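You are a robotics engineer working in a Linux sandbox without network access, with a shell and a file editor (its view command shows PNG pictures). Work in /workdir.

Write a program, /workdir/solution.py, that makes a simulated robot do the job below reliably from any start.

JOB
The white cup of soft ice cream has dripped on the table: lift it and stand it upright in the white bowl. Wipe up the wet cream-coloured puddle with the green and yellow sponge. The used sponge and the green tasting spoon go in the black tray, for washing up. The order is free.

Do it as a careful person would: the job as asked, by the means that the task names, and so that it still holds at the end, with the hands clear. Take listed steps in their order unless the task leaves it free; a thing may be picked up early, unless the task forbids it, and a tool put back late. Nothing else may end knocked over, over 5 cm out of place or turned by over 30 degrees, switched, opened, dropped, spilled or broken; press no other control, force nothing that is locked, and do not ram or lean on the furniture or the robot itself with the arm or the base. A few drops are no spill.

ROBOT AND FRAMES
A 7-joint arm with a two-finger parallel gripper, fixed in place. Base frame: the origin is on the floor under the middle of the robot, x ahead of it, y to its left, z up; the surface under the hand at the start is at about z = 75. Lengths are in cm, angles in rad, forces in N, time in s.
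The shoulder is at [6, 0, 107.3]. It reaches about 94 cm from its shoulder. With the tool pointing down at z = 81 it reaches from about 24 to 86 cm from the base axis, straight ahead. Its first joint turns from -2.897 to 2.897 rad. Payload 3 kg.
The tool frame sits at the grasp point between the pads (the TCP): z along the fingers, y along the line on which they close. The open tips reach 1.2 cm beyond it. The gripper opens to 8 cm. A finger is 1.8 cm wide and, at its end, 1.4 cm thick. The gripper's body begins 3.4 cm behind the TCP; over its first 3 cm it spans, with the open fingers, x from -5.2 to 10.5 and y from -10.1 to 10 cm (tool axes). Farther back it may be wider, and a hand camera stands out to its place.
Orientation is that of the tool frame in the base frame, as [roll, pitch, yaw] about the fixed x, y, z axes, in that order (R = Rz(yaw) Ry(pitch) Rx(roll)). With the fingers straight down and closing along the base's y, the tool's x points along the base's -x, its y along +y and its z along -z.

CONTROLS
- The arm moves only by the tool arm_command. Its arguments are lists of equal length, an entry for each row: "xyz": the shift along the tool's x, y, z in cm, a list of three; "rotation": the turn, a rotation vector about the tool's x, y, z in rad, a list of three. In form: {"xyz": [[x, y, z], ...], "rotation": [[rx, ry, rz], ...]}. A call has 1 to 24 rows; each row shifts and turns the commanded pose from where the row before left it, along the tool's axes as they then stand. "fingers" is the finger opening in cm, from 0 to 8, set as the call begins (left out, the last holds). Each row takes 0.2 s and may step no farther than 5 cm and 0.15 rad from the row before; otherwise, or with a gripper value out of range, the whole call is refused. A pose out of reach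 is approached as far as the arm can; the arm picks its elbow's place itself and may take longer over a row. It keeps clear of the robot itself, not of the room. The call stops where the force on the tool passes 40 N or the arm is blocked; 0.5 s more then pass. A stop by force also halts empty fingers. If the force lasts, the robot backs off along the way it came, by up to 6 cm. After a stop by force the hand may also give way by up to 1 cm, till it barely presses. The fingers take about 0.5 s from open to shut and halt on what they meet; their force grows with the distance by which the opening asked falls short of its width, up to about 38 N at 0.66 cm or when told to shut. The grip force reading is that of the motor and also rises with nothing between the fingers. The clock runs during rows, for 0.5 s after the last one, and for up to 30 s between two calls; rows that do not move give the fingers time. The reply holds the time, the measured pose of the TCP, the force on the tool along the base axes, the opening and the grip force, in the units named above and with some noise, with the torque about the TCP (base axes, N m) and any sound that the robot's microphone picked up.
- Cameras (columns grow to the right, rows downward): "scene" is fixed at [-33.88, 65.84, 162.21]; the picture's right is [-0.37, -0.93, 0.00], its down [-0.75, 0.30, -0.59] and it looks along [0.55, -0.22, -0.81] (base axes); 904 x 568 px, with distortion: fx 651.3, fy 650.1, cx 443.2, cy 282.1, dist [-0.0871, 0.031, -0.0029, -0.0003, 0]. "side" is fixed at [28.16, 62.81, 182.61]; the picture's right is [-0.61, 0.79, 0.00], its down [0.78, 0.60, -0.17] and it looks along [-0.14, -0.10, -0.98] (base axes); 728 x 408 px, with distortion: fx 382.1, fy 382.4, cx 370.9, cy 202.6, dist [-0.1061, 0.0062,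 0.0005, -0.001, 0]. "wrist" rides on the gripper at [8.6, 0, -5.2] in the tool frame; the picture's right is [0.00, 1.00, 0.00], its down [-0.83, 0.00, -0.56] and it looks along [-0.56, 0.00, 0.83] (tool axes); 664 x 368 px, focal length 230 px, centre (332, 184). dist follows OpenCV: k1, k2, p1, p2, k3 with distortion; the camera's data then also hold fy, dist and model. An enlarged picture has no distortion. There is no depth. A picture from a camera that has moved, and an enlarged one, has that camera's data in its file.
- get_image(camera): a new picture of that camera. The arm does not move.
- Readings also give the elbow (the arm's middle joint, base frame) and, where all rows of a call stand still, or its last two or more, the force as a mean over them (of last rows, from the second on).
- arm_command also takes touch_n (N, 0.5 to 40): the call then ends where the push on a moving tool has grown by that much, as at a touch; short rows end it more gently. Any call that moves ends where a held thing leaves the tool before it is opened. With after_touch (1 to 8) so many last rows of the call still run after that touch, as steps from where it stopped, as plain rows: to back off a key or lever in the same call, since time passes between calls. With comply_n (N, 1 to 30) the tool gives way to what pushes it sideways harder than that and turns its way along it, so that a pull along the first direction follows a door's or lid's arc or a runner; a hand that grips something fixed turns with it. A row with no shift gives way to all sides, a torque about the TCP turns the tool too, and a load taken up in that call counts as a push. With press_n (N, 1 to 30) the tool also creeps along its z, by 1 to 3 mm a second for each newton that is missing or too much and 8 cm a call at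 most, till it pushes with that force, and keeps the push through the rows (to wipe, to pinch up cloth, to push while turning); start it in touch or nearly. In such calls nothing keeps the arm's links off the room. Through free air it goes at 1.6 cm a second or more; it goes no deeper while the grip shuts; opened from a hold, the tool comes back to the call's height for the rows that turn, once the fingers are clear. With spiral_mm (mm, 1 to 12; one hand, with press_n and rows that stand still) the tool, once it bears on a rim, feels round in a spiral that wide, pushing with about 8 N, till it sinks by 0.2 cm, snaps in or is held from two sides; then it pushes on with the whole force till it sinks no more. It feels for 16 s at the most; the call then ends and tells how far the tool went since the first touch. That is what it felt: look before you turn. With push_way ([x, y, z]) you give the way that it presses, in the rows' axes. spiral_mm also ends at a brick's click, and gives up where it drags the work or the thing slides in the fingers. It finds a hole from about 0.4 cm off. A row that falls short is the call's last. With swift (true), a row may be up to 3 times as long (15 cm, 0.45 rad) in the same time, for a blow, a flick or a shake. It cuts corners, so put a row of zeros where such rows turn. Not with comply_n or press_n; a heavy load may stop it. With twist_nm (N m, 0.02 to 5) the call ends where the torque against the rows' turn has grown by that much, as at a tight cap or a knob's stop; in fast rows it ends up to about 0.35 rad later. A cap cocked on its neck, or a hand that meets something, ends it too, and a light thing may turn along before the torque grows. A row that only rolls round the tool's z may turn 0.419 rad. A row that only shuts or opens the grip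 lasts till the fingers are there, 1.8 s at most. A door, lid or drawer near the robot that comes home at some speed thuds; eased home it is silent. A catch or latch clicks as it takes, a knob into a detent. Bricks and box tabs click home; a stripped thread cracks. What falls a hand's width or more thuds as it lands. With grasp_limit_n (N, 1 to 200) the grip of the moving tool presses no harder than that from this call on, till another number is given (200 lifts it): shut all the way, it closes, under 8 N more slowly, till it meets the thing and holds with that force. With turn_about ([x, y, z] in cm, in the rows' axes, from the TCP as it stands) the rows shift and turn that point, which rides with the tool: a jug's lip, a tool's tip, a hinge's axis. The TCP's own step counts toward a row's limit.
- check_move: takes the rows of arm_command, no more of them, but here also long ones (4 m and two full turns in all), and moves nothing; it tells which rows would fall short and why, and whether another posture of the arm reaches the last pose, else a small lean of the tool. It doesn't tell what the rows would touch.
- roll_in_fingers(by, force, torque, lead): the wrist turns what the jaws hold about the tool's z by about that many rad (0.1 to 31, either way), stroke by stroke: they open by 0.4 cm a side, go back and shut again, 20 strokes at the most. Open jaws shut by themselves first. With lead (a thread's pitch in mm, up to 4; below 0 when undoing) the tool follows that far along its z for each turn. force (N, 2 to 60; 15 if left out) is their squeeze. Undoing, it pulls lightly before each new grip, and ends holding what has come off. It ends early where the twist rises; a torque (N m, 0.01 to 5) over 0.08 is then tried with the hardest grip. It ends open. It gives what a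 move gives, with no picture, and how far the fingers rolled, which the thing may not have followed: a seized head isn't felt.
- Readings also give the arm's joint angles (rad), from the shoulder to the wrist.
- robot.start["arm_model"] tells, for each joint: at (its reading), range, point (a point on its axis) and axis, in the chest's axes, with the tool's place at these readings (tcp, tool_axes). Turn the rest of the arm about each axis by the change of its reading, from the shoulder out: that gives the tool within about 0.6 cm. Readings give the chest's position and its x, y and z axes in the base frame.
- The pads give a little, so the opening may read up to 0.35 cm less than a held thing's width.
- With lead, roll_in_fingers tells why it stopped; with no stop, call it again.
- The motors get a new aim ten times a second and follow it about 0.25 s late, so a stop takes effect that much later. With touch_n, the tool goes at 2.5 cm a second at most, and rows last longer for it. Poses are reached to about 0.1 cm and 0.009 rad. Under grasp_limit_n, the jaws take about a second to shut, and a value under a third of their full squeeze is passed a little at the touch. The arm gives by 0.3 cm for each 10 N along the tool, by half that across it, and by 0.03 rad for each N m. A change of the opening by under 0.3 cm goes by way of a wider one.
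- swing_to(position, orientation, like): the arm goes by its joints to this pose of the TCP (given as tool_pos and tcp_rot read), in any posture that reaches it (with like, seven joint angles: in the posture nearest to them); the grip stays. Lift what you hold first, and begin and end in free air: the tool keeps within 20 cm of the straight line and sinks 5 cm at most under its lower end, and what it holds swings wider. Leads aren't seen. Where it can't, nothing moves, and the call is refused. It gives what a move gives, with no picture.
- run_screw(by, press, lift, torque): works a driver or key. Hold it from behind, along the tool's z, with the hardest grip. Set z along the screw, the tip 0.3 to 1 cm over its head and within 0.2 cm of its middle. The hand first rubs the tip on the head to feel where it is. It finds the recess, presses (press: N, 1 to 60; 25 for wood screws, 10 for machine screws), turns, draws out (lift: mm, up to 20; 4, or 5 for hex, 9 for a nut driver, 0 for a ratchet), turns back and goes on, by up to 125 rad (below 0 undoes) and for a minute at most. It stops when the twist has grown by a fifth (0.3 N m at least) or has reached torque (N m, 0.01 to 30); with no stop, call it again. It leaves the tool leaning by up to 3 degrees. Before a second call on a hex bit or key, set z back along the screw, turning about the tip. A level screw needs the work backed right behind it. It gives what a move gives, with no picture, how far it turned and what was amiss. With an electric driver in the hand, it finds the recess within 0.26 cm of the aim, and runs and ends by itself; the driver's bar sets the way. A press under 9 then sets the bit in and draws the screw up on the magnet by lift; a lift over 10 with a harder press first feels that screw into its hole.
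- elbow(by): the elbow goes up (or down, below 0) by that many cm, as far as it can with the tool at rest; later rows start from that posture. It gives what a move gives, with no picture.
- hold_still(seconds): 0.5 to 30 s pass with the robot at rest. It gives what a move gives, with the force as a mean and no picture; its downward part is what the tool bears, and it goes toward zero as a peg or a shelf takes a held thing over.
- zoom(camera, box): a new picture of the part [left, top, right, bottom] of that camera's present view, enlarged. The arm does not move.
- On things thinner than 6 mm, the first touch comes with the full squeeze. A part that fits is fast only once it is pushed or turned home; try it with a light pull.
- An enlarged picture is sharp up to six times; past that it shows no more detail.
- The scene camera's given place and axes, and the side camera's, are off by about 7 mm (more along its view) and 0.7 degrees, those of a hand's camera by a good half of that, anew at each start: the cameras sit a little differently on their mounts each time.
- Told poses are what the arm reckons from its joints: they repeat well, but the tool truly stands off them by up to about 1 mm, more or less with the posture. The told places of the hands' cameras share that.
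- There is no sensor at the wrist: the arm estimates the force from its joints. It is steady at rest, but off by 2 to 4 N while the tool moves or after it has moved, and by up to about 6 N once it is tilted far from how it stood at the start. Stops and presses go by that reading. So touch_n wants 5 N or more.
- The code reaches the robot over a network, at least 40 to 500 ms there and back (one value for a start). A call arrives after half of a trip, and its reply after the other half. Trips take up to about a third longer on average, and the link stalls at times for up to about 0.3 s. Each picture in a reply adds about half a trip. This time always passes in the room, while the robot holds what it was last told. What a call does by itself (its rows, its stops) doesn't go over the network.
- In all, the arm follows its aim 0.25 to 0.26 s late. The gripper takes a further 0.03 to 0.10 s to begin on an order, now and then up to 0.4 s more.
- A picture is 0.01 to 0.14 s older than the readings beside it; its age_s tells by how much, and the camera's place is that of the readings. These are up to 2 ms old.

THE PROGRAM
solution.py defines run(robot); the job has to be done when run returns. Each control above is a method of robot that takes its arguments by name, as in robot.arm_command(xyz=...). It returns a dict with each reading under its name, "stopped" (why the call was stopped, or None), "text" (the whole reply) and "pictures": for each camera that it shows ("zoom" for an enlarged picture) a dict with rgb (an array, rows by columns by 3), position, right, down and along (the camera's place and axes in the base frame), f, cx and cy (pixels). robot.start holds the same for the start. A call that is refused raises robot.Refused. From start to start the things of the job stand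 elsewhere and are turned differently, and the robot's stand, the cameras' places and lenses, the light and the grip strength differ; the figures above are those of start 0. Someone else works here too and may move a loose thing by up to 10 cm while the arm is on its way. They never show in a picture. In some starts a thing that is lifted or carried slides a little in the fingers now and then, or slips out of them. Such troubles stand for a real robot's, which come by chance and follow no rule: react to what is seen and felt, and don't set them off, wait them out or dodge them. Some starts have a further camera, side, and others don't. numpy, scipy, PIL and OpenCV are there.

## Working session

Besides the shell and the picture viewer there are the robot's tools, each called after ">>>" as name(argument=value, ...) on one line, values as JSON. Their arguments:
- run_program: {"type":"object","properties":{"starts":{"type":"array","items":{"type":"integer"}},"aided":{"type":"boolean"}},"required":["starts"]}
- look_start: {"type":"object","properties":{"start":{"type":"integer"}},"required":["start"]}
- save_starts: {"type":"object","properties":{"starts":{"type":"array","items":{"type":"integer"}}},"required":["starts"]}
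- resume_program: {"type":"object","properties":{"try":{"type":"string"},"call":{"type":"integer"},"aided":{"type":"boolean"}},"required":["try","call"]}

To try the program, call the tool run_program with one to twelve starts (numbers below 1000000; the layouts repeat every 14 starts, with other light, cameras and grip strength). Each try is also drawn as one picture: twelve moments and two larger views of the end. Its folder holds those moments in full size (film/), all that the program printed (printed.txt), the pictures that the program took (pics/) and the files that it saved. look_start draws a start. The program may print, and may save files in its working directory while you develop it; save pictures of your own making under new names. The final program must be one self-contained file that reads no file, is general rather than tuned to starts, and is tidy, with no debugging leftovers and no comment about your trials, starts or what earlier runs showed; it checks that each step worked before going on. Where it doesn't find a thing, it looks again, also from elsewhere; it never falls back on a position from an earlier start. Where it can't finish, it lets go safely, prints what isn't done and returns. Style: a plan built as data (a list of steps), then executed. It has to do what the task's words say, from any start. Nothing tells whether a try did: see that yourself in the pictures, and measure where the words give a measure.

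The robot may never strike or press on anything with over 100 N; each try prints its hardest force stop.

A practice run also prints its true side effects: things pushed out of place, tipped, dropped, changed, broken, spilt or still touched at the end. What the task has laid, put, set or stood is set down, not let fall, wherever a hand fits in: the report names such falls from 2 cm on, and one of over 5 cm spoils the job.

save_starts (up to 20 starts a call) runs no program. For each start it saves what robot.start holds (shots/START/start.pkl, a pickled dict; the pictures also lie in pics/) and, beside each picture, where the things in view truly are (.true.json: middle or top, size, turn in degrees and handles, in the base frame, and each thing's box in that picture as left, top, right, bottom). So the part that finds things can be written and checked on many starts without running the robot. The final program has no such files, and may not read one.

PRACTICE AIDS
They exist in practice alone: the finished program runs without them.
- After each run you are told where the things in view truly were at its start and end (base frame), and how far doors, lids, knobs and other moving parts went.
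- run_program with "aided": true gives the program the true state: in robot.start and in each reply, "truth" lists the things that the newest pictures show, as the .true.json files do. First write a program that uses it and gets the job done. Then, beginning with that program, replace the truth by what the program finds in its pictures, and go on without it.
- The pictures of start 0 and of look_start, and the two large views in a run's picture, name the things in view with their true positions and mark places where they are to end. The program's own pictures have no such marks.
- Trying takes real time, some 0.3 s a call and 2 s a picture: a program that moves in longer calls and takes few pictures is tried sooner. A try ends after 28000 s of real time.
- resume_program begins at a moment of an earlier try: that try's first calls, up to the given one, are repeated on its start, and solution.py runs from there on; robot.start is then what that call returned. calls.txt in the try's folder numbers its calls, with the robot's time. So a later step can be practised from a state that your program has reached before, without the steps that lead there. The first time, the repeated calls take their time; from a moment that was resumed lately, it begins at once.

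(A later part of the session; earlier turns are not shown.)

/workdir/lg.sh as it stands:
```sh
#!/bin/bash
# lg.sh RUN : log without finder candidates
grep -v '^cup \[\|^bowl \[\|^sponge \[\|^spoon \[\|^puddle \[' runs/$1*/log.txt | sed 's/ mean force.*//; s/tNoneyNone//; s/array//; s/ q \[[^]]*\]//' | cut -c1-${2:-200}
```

```bash
cd /workdir
cp -r parts parts_v2; ./lg.sh 012_start11 210 | grep -v '^tray' | grep -B16 -A14 SETBACK
```

```text
FOUND tray 5 (([ 7.36, 55.1 , 74.55]), 81, 0.0) err -0.04 +0.20
FOUND puddle 5 (([24.9 , 64.42, 74.55]), 0, 4.48) 
OTHERS [([ 9.18, 17.02]), array([49.98, 85.72]), array([67.08, 72.52])]
===== stand the cup in the bowl None
 25.4 [29.85, 78.41, 94.46] F [2.1, 0.5, 2.1] o 7.99 0.0 swing  spoon[55.3, 72.9, 75.2]t0y-179.0
FOUND bowl 1 (([33.9 , 80.2 , 74.55]), 0, 5.5) err -0.00 +0.20
 28.7 [27.18, 46.38, 94.43] F [0.8, 1.5, -0.2] o 7.99 0.1 swing  spoon[43.7, 52.3, 75.2]t0y-80.0 spoon[55.3, 72.9, 75.2]t0y-179.0
FOUND cup 1 (([31.32, 47.58, 74.55]), 275, 3.5) err +0.02 +0.18
FOUND cup 1 (([31.32, 47.59, 74.55]), 275, 3.5) err +0.02 +0.19
FOUND spoon 1 (([43.65, 52.42, 74.55]), -79, 0.0) err -11.65 -20.48
FOUND tray 1 (([ 9.02, 54.84, 74.55]), 81, 0.0) err +1.62 -0.06
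 31.2 [31.08, 47.54, 91.16] F [0.4, 1.1, -0.4] o 7.99 0.0 swing  spoon[43.7, 52.3, 75.2]t0y-80.0 spoon[55.3, 72.9, 75.2]t0y-179.0
FOUND cup 1 (([31.53, 47.54, 74.55]), 275, 3.5) err +0.23 +0.14
 33.2 [31.27, 47.61, 85.12] F [0.0, 0.3, 1.4] o 7.99 0.3 {'fingers': 8.0}  spoon[43.7, 52.3, 75.2]t0y-80.0 spoon[55.3, 72.9, 75.2]t0y-179.0
FOUND cup 1 (([31.57, 47.55, 74.55]), 275, 3.53) err +0.27 +0.15
 34.9 [31.29, 47.55, 81.7] F [-0.9, 0.8, 0.3] o 7.99 0.1   spoon[43.7, 52.3, 75.2]t0y-80.0 spoon[55.3, 72.9, 75.2]t0y-179.0 stops so far: 1, the hardest at 40 N stopped in row 2: the force on the tool passed it
SETBACK stopped in row 2: the force on the tool passed its limit at 40 N (the readings are from after the stop); the commanded pose is now the measured one
 36.8 [31.3, 47.54, 81.7] F [-1.1, 0.8, 0.4] o 7.99 0.0   spoon[43.7, 52.3, 75.2]t0y-80.0 spoon[55.3, 72.9, 75.2]t0y-179.0
 38.3 [31.3, 47.54, 81.7] F [-1.8, 0.8, 2.6] o 7.99 0.1 {'fingers': 8.0, 'grasp_limit_n': 200}  spoon[43.7, 52.3, 75.2]t0y-80.0 spoon[55.3, 72.9, 75.2]t0y-179.0
 40.0 [29.79, 47.36, 90.96] F [2.3, 0.1, 1.1] o 7.99 0.0   spoon[43.7, 52.3, 75.2]t0y-80.0 spoon[55.3, 72.9, 75.2]t0y-179.0 stops so far: 1, the hardest at 40 N
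 41.6 [27.56, 46.42, 94.37] F [2.0, -1.0, 2.0] o 7.99 0.1 swing  spoon[43.7, 52.3, 75.2]t0y-80.0 spoon[55.3, 72.9, 75.2]t0y-179.0 stops so far: 1, the hardest at 40 N
FOUND cup 1 (([31.36, 47.57, 74.55]), 275, 3.53) err +0.06 +0.17
FOUND bowl 1 None 
 45.0 [30.1, 78.5, 94.38] F [1.1, -0.3, 1.8] o 7.99 0.0 swing  spoon[43.7, 52.3, 75.2]t0y-80.0 spoon[55.3, 72.9, 75.2]t0y-179.0 stops so far: 1, the hardest at 40 N
FOUND bowl 1 (([33.91, 80.22, 74.55]), 0, 5.49) err +0.01 +0.22
 48.4 [27.34, 46.44, 94.46] F [2.1, 1.1, 1.5] o 7.99 0.1 swing  spoon[43.7, 52.3, 75.2]t0y-80.0 spoon[55.3, 72.9, 75.2]t0y-179.0 stops so far: 1, the hardest at 40 N
FOUND cup 1 (([31.33, 47.6 , 74.55]), 275, 3.5) err +0.03 +0.20
FOUND cup 1 (([31.31, 47.59, 74.55]), 275, 3.52) err +0.01 +0.19
FOUND spoon 1 (([43.63, 52.44, 74.55]), -79, 0.0) err -11.67 -20.46
FOUND tray 1 (([ 8.9 , 54.84, 74.55]), 81, 0.0) err +1.50 -0.06
 50.7 [31.07, 47.59, 91.14] F [1.2, 0.2, 2.0] o 7.99 0.1 swing  spoon[43.7, 52.3, 75.2]t0y-80.0 spoon[55.3, 72.9, 75.2]t0y-179.0 stops so far: 1, the hardest at 40 N
```

```bash
cd /workdir; for s in 2 6 10; do echo == $s; ./lg.sh 012_start$s 170 | grep -v '^tray' | grep -B4 SETBACK; done; grep -h '^film\|^CAL\|^OTHERS\|INHAND' runs/012_*/log.txt | sed 's/array//g' | cut -c1-170
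```

```text
== 2
FOUND spoon 1 (([42.33, 33.44, 74.99]), 42, 0.0) err -0.07 +0.14
FOUND tray 1 (([13.91, 53.56, 74.99]), 78, 0.0) err +0.71 +0.06
 31.5 [29.88, 45.6, 91.59] F [0.1, 0.7, -1.4] o 8.01 0.1 swing  cup[30.7, 50.8, 80.4]t0y92.0
FOUND cup 1 (([30.53, 50.9 , 74.99]), 285, 3.56) err -0.17 +0.10
SETBACK the cup has been moved
--
 46.9 [30.25, 50.93, 81.55] F [-0.3, -1.9, -1.4] o 8.01 0.0  
FOUND cup 1 (([30.43, 50.84, 74.99]), 265, 3.57) err -0.27 +0.04
 49.4 [30.23, 50.9, 81.54] F [0.6, -1.6, -1.0] o 6.66 9.3 {'fingers': 6.1, 'grasp_limit_n': 12}  cup[30.7, 50.9, 80.4]t0y92.0
 51.8 [30.17, 50.94, 86.05] F [-0.3, -0.3, -0.5] o 6.06 0.1   cup[30.7, 51.5, 80.4]t0y90.0 stopped in row 8: the held thing left the tool; the commanded pose is now the m
SETBACK stopped in row 8: the held thing left the tool; the commanded pose is now the measured one
== 6
 34.5 [47.02, 62.63, 81.59] F [-2.1, 1.7, -0.9] o 6.62 9.4 {'fingers': 6.1, 'grasp_limit_n': 12}  cup[47.2, 62.4, 80.4]t0y36.0
 36.7 [47.05, 62.58, 86.26] F [-2.5, 1.3, -4.6] o 6.62 9.5   cup[47.2, 62.4, 85.1]t0y36.0
 37.6 [47.07, 62.57, 86.29] F [-3.3, 0.8, -3.8] o 6.62 9.9  
 39.9 [38.08, 69.61, 86.31] F [-2.9, 0.9, -0.6] o 6.07 0.0   cup[43.3, 65.6, 80.4]t0y53.0 stopped in row 9: the held thing left the tool; the commanded pose is now the me
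SETBACK stopped in row 9: the held thing left the tool; the commanded pose is now the measured one
== 10
 37.9 [28.89, 46.89, 81.62] F [1.3, -2.2, 4.4] o 6.66 9.8 {'fingers': 6.1, 'grasp_limit_n': 12} 
 40.2 [28.94, 46.89, 86.31] F [2.3, -0.6, -0.8] o 6.66 9.7   cup[29.4, 47.0, 85.1]t0y106.0
 41.6 [28.98, 46.91, 86.38] F [1.8, -1.0, -0.9] o 6.66 10.0  
 44.5 [35.99, 56.45, 86.26] F [0.0, -1.3, 2.6] o 6.06 0.1   cup[33.4, 54.1, 80.4]t0y109.0 stopped in row 8: the held thing left the tool; the commanded pose is now the me
SETBACK stopped in row 8: the held thing left the tool; the commanded pose is now the measured one
CAL [-0.00405, -0.00113, 0.00024, -0.2422, 0.48101, -0.41327] 74.99291053066848 558
OTHERS [([9.82, 8.52]), ([ 2.62, 10.92]), ([ 9.22, 14.82]), ([15.22, 11.82]), ([54.22, 85.02])]
INHAND [0.08 0.03] 3.49 0.79
film 1.0 [0.23 0.79 1.14]
film 1.0 [0.14 0.75 1.28]
CAL [-0.00608, 0.00175, 0.00326, 0.03493, -0.3364, -0.5807] 74.55344642404498 635
OTHERS [([ 9.18, 17.02]), ([49.98, 85.72]), ([67.08, 72.52])]
INHAND [0.32 0.29] 3.4 0.77
film 1.0 [0.24 0.76 1.13]
film 1.0 [0.07 0.68 1.15]
CAL [0.00401, -0.00079, -0.00432, -0.08916, -0.28964, 0.57923] 74.99529968826404 657
OTHERS [([12.21, 12.73]), ([ 3.51, 12.73]), ([55.11, 85.93]), ([ 8.01, 17.53]), ([61.41, 87.43])]
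INHAND [-0.08 -0.01] 3.43 0.75
film 1.0 [0.26 0.92 1.42]
film 1.0 [0.22 0.99 1.63]
CAL [0.00484, 0.0056, -0.00064, 0.52795, 0.20781, 0.29195] 75.00485068512707 573
OTHERS [([11.62, 11.32]), ([ 2.62, 11.32]), ([59.92, 86.02]), ([ 7.12, 15.82]), ([55.42, 81.52]), ([13.72, 17.32])]
INHAND [-0.24  0.14] 3.48 0.71
film 1.0 [0.14 0.81 1.35]
film 1.0 [0.22 0.87 1.4 ]
CAL [-0.00427, -0.00247, -0.01299, -0.60636, -0.05662, -0.29324] 74.99361606060985 652
OTHERS [([ 8.19, 13.64]), ([14.49, 13.94]), ([ 1.89, 13.94]), ([59.19, 85.94])]
INHAND [-0.05  0.06] 3.48 0.75
film 1.0 [0.35 1.18 1.68]
film 1.0 [0.12 0.86 1.17]
CAL [0.00483, 0.00535, -0.00256, -0.37679, 0.16998, -1.34423] 74.99067133106925 592
OTHERS [([70.64, 71.62]), ([53.84, 84.52])]
INHAND [-0.02  0.14] 3.43 0.73
film 1.0 [0.25 0.82 1.22]
film 1.0 [0.25 0.77 1.19]
CAL [0.0048, 0.00057, 0.00074, 0.01506, -0.09503, 0.02215] 75.00132076433066 636
OTHERS [([54.85, 85.38]), ([72.25, 72.18])]
INHAND [ 0.13 -0.01] 3.45 0.79
film 1.0 [0.23 0.72 1.03]
film 1.0 [0.18 0.7  1.09]
CAL [-0.00195, -0.00553, 0.00458, 0.15051, 0.07569, -0.17911] 74.98152213846696 656
OTHERS [([60.51, 90.85]), ([56.31, 86.05])]
INHAND [ 0.04 -0.09] 3.57 0.78
film 1.0 [0.16 0.8  1.48]
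film 1.0 [0.25 0.86 1.21]
CAL [0.00351, -0.00068, 0.00231, -0.20152, -0.34484, -0.35201] 74.99209741802127 666
OTHERS [([10.13, 14.19]), ([55.13, 85.89]), ([ 3.83, 14.49]), ([73.43, 72.99]), ([50.63, 81.39])]
INHAND [-0.35 -0.08] 3.47 0.8
film 1.0 [0.24 0.92 1.2 ]
film 1.0 [0.32 0.84 1.34]
CAL [-0.00111, -0.00878, 0.00207, 0.16216, 0.12537, 0.14257] 74.99002120306265 644
OTHERS [([ 9.19, 16.76]), ([54.49, 86.06]), ([71.29, 71.96])]
INHAND [ 0.1  -0.04] 3.46 0.79
film 1.0 [0.21 0.85 1.26]
film 1.0 [0.3  0.99 1.53]
```

```bash
cd /workdir && ls && wc -l parts/*.py && cat build.sh
```

```text
__pycache__
base.py
build.sh
dev.py
ds.pkl
ds.py
e.py
ed.py
fit0.py
kin.py
lg.sh
mkds.py
montage.py
parts
parts_v1
parts_v2
pic_at.py
pics
replay.py
runs
shots
show_truth.py
solution.py
start0
sub.py
t2.py
t3.py
t4.py
t5.py
t6.py
t_a.py
t_any.py
t_bowl.py
t_cal.py
t_cup2.py
t_find.py
t_oth.py
t_rim.py
t_rim2.py
t_tray.py
t_wipe.py
v
  124 parts/00_head.py
  196 parts/10_view.py
  243 parts/20_find.py
  185 parts/30_arm.py
  239 parts/40_job.py
  329 parts/50_steps.py
 1316 total
#!/bin/bash
# build.sh [extra files]: dev build; FINAL=1 strips the dev hooks
cd /workdir
if [ -n "$FINAL" ]; then cat parts/*.py | grep -v "if DBG:" > solution.py
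else cat parts/*.py | sed 's/if DBG:print(/if DBG:log(/; s/if DBG:dbg_/if True:dbg_/; s/if DBG:log(/if True:log(/' > solution.py; cat dev.py "$@" >> solution.py; fi
python3 -m py_compile solution.py
```

```bash
cd /workdir && cat parts/00_head.py parts/10_view.py
```

```text
"""Stand the ice cream cup in the bowl, wipe up the puddle, and put sponge and spoon in the tray.

Lengths are in cm, angles in rad, forces in N, all in the robot's base frame.
"""
from contextlib import suppress
from dataclasses import dataclass
from functools import cached_property
from itertools import combinations, islice, product
from typing import Callable

import cv2
import numpy as np
from scipy.optimize import least_squares
from scipy.spatial.transform import Rotation

# The things of the job. Heights count from a thing's foot.
TABLE_HEIGHT = 75.0
CUP_RADIUS, CUP_RIM, CUP_TOP = 3.55, 7.35, 10.8
BOWL_RADIUS, BOWL_RIM, BOWL_FLOOR = 5.5, 4.5, 0.7
SPONGE_SIZE = (9.0, 6.0, 3.2)
SPOON_SIZE = (10.8, 2.5, 0.5)
TRAY_SIZE, TRAY_WALL, TRAY_FLOOR = (25.0, 16.0, 1.6), 1.3, 0.4

# The hand, along its own z from the TCP.
TIP, PALM, WIDEST = 1.2, -3.4, 8.0
CAMERA = np.array([8.6, 0.0, -5.2])

# How the job is done.
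HOVER, WIPING_FORCE, ATTEMPTS, ROUNDS = 10.0, 6.0, 3, 3
CARRYING_HEIGHTS = (4.7, 6.2, 9.0, 13.0)
SURVEY = [  # the camera's side of the hand, the hand's tilt, its distance short of the things and its height
    (np.pi, 0.0, 12, 33), (-2.2, 0.0, 14, 25), (-1.2, 0.0, 8, 28), (-1.0, 0.85, 2, 20), (0.0, 0.55, 4, 37)]

NEARBY = 20.0    # a search of less reach than this is a close, exact look
PIXEL_MIDDLE = 0.5
UP = np.array([0.0, 0.0, 1.0])


def turn(vector):
    return Rotation.from_rotvec(vector).as_matrix()


def heading(angle):
    """The level unit vector at this angle."""
    return np.array([np.cos(angle), np.sin(angle), 0.0])


def wrapped(angle):
    return (angle + np.pi) % (2 * np.pi) - np.pi


def apart(a, b):
    """The distance of two points in plan."""
    return float(np.hypot(a[0] - b[0], a[1] - b[1]))


def ramp(value, low, high):
    """-1 below low, +1 above high."""
    return np.clip(2 * (value - low) / (high - low) - 1, -1, 1).astype(np.float32)


def block(*spans):
    """Points that fill a box given by its spans along x, y and z."""
    return np.array(list(product(*(np.linspace(a, b, int(abs(b - a) / 1.7) + 2) for a, b in spans))))


def slab(size):
    """Points that fill a box of this size standing on the origin."""
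    return block((-size[0] / 2, size[0] / 2), (-size[1] / 2, size[1] / 2), (0, size[2]))


def rings(*outline):
    """Points on a round body given by its radius at several heights."""
    return np.array([radius * heading(angle) + z * UP for radius, z in outline for angle in np.arange(0, 6.28, 0.3)])


class Setback(Exception):
    """A step didn't go as meant."""


@dataclass
class Pose:
    at: np.ndarray
    axes: np.ndarray

    @staticmethod
    def upright(at, yaw):
        return Pose(at, turn(UP * yaw))

    def __matmul__(self, inner):
        return Pose(self.outward(inner.at), self.axes @ inner.axes)

    @property
    def yaw(self):
        return np.arctan2(self.axes[1, 0], self.axes[0, 0])

    @property
    def inverse(self):
        return Pose(-self.at @ self.axes, self.axes.T)

    def outward(self, points):
        """Points of this pose's own frame, in the frame around it."""
        return self.at + points @ self.axes.T

    def inward(self, points):
        return (points - self.at) @ self.axes

    def moved(self, shift):
        return Pose(self.at + shift, self.axes)

    def raised(self, height):
        return self.moved(height * UP)

    def at_least(self, z):
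        return self.raised(max(z - self.at[2], 0))

    def way_to(self, goal, step, turn_step):
        """Evenly spaced poses on the straight way to the goal."""
        twist = Rotation.from_matrix(goal.axes @ self.axes.T).as_rotvec()
        count = max(1, int(np.ceil(max(np.linalg.norm(goal.at - self.at) / step, np.linalg.norm(twist) / turn_step))))
        return [Pose(self.at + (goal.at - self.at) * k / count, turn(twist * k / count) @ self.axes)
                for k in range(1, count + 1)]


class View:
    """A picture with its camera; `fix` is the camera's measured offset on its mount (turn, shift)."""

    def __init__(self, picture, fix=np.zeros(6), hidden=()):
        self.picture, self.fix, self.hidden = picture, fix, hidden
        self.rgb = picture["rgb"]
        told = np.column_stack([picture["right"], picture["down"], picture["along"]])
        self.axes = Rotation.from_matrix(told).as_matrix() @ turn(fix[:3])
        self.place = picture["position"] + told @ fix[3:]
        self.focal = np.array([picture["f"], picture.get("fy", picture["f"])])
        self.centre = np.array([picture["cx"], picture["cy"]])
        self.dist = np.asarray(picture.get("dist", np.zeros(5)), float)

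    def pixels(self, points):
        """Where points of the base frame show; far outside the picture if they don't."""
        local = (points - self.place) @ self.axes
        depth = np.maximum(local[..., 2], 1e-3)
        x, y = local[..., 0] / depth, local[..., 1] / depth
        r2 = x * x + y * y
        if self.dist.any():
            k1, k2, p1, p2, k3 = self.dist
            radial = np.where(r2 < 2.0, 1 + r2 * (k1 + r2 * (k2 + r2 * k3)), 10.0)
            x, y = (x * radial + 2 * p1 * x * y + p2 * (r2 + 2 * x * x),
                    y * radial + 2 * p2 * x * y + p1 * (r2 + 2 * y * y))
        return np.clip(np.stack([x, y], -1) * self.focal + self.centre - PIXEL_MIDDLE, -1e4, 1e4)

    def on_level(self, pixels, z):
        """The points at height z that these pixels show."""
        flat = (np.asarray(pixels, float).reshape(-1, 1, 2) + PIXEL_MIDDLE - self.centre) / self.focal
        if self.dist.any():
            flat = cv2.undistortPoints(flat, np.eye(3), self.dist)
        rays = np.insert(flat[:, 0], 2, 1.0, axis=1) @ self.axes.T
        return self.place + rays * ((z - self.place[2]) / rays[:, 2:])

    @cached_property
    def clear(self):
        """Mask of the pixels that the hand's own parts don't cover."""
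        mask = np.ones(self.rgb.shape[:2], np.uint8)
        for corners in self.hidden:
            cv2.fillConvexPoly(mask, cv2.convexHull(self.pixels(corners).astype(np.int32)), 0)
        return mask

    @cached_property
    def tones(self):
        """Red, green and blue as shares of the table's own grey, which takes out exposure and colour cast."""
        rgb = cv2.GaussianBlur(self.rgb.astype(np.float32), (0, 0), 0.8)
        below = self.on_level(self.centre if self.axes[2, 2] < -0.3 else self.centre * 0, TABLE_HEIGHT)[0]
        plan, seen = self.sample(rgb, Grid(below, 35, 0.35).at(TABLE_HEIGHT))
        green = plan[..., 1]
        striped = seen & (cv2.morphologyEx(green, cv2.MORPH_GRADIENT, np.ones((7, 7), np.uint8)) > 0.25 * green)
        pixels = plan[striped] if striped.sum() > 200 else rgb.reshape(-1, 3)
        grey = pixels.mean(1)
        low, high = np.percentile(grey, [45, 75])
        return cv2.split(rgb / np.maximum(np.median(pixels[(grey >= low) & (grey <= high)], 0), 1))

    @cached_property
    def warmth(self):
        red, green, blue = self.tones
        return ((red + green) / 2 - blue) / (green + 0.05)

    @cached_property
    def cream(self):
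        """From -1 to 1, like the masks below; a burnt-out pixel may be cream."""
        light = ramp(self.tones[1], 0.55, 0.75)
        cream = np.minimum.reduce([ramp(self.warmth, 0.07, 0.12), ramp(-self.warmth, -0.45, -0.3), -self.green, light])
        return np.where(self.rgb[..., 1] > 246, np.maximum(cream, 0.2), cream).astype(np.float32)

    @cached_property
    def green(self):
        red, green, blue = self.tones
        washed_out = np.clip(self.rgb[..., 1] / 25 - 9, 0, 1)
        return ramp((1 + 1.5 * washed_out) * (green - np.maximum(red, blue)) / (green + 0.1), 0.04, 0.16)

    @cached_property
    def green_or_yellow(self):
        red, green, blue = self.tones
        return np.maximum(self.green, ramp((green - blue) / (green + 0.1), 0.14, 0.26))

    @cached_property
    def white(self):
        plain = cv2.morphologyEx(self.tones[1], cv2.MORPH_OPEN, np.ones((5, 5), np.uint8))
        return np.minimum(ramp(plain + 3 * self.warmth, 1.03, 1.2), ramp(-self.warmth, -0.15, -0.1))

    @cached_property
    def white_or_cream(self):
        return np.maximum(self.white, self.cream)

    @cached_property
    def dark(self):
        return ramp(-self.tones[1], -0.9, -0.35)

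    @cached_property
    def black(self):
        """Dark, or without pattern where there is a sheen; undecided at green or yellow things that lie on top."""
        tone = self.tones[1]
        rough = cv2.blur(cv2.morphologyEx(tone, cv2.MORPH_GRADIENT, np.ones((3, 3), np.uint8)), (5, 5))
        sheen = np.minimum(ramp(-rough, -0.1, -0.06), ramp(-tone, -1.1, -0.95))
        coloured = cv2.dilate(self.green_or_yellow, np.ones((7, 7), np.uint8))
        return np.maximum(ramp(-tone, -0.8, -0.6), sheen) * (1 - coloured) / 2

    def sample(self, image, points):
        """The image's values at a 2-d array of points, and whether each point is in sight."""
        at = self.pixels(points).astype(np.float32)
        seen = cv2.remap(self.clear, at, None, cv2.INTER_NEAREST) > 0
        return cv2.remap(image, at, None, cv2.INTER_LINEAR, borderMode=cv2.BORDER_REPLICATE), seen


class Grid:
    """A square of the table's plan, as an image with x along the columns and y along the rows."""

    def __init__(self, middle, reach, step):
        self.step = step
        self.corner = np.asarray(middle[:2], float) - reach
        ticks = np.arange(int(2 * reach / step) + 1) * step
        self.xy = np.stack(np.meshgrid(ticks, ticks), -1) + self.corner

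    def at(self, z):
        return np.insert(self.xy, 2, z, axis=2)

    def place(self, cells):
        return self.corner + np.asarray(cells, float) * self.step


def grain_of(view, middle, table):
    """The direction, in the table's plane, that crosses the stripes of its pattern."""
    grey, seen = view.sample(cv2.cvtColor(view.rgb, cv2.COLOR_RGB2GRAY), Grid(middle, 30, 0.2).at(table))
    dy, dx = np.gradient(cv2.GaussianBlur(grey.astype(np.float32), (0, 0), 1.5))
    doubled = ((dx + 1j * dy) ** 2)[seen]
    mean = doubled.sum()
    for width in (0.8, 0.3, 0.2):
        mean = doubled[np.abs(np.angle(doubled * np.conj(mean))) < width].sum()
    return np.array([np.cos(np.angle(mean) / 2), np.sin(np.angle(mean) / 2), 0.0])


def stripe_matches(views, middle, table, across, search):
    """Pixels of two views that lie on the same stripe: (first view, second view, pixels, pixels) by pair."""
    step, half = 0.06, 60
    reach = int(search / step)
    along = np.cross(across, UP)
    ticks = np.arange(-42, 42, step)
    lanes = np.arange(-48, 48, 0.25).reshape(-1, 16)
    origin = np.r_[middle[:2], table]
    points = origin + lanes.reshape(-1, 1, 1) * along + ticks[:, None] * across
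    profiles = []
    for view in views:
        grey, seen = view.sample(cv2.cvtColor(view.rgb, cv2.COLOR_RGB2GRAY).astype(np.float32), points)
        profiles.append((np.median(grey.reshape(*lanes.shape, -1), axis=1), seen.reshape(*lanes.shape, -1).all(1)))
    links = []
    for i, j in combinations(range(len(views)), 2):
        (first, first_seen), (second, second_seen), pairs = profiles[i], profiles[j], []
        for lane, k in product(range(len(lanes)), range(half + reach, len(ticks) - half - reach, 2 * half)):
            wide = slice(k - half - reach, k + half + reach)
            if not (first_seen[lane, wide].all() and second_seen[lane, wide].all()):
                continue
            score = cv2.matchTemplate(second[lane, wide], first[lane, k - half:k + half], cv2.TM_CCOEFF_NORMED).ravel()
            best = score.argmax()
            if score[best] > 0.85 and 0 < best < 2 * reach:
                left, peak, right = score[best - 1:best + 2]
                shift = best - reach + 0.5 * (left - right) / (left + right - 2 * peak - 1e-9)
                point = origin + lanes[lane].mean() * along + ticks[k] * across
                pairs.append([point, point + shift * step * across])
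        if len(pairs) >= 5:
            pairs = np.array(pairs)
            links.append((i, j, views[i].pixels(pairs[:, 0]), views[j].pixels(pairs[:, 1])))
    return links


def calibrate(views, middle, table):
    """Fit the hand camera's offset and the table's height so that all views agree on the table's stripes.

    Returns the offset, the height and the number of matches that agree with them.
    """
    spread = np.array([0.01, 0.01, 0.01, 0.5, 0.5, 0.5, 1.0])
    across = grain_of(views[-1], middle, table)

    def refit(x):
        return [View(view.picture, x[:6], view.hidden) for view in views]

    def gaps(x):
        now, z = refit(x), table + x[6]
        return np.concatenate([[]] + [(now[i].on_level(a, z) - now[j].on_level(b, z)) @ across for i, j, a, b in links])

    def misfit(x):
        gap = gaps(x) / 0.08
        softened = np.sign(gap) * np.sqrt(np.log1p(gap * gap))
        return np.r_[softened * np.sqrt(60 / max(len(gap), 60)), x / spread]

    x = np.zeros(7)
    for search in (2.0, 0.5):
        links = stripe_matches(refit(x), middle, table + x[6], across, search)
        x = least_squares(misfit, x, x_scale=spread, max_nfev=40).x
        if abs(x[6]) < 0.4:
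            spread[6] = 0.03    # the pictures bear the told height out, and can't better it
    return x[:6], table + x[6], int(np.sum(np.abs(gaps(x)) < 0.12))
```

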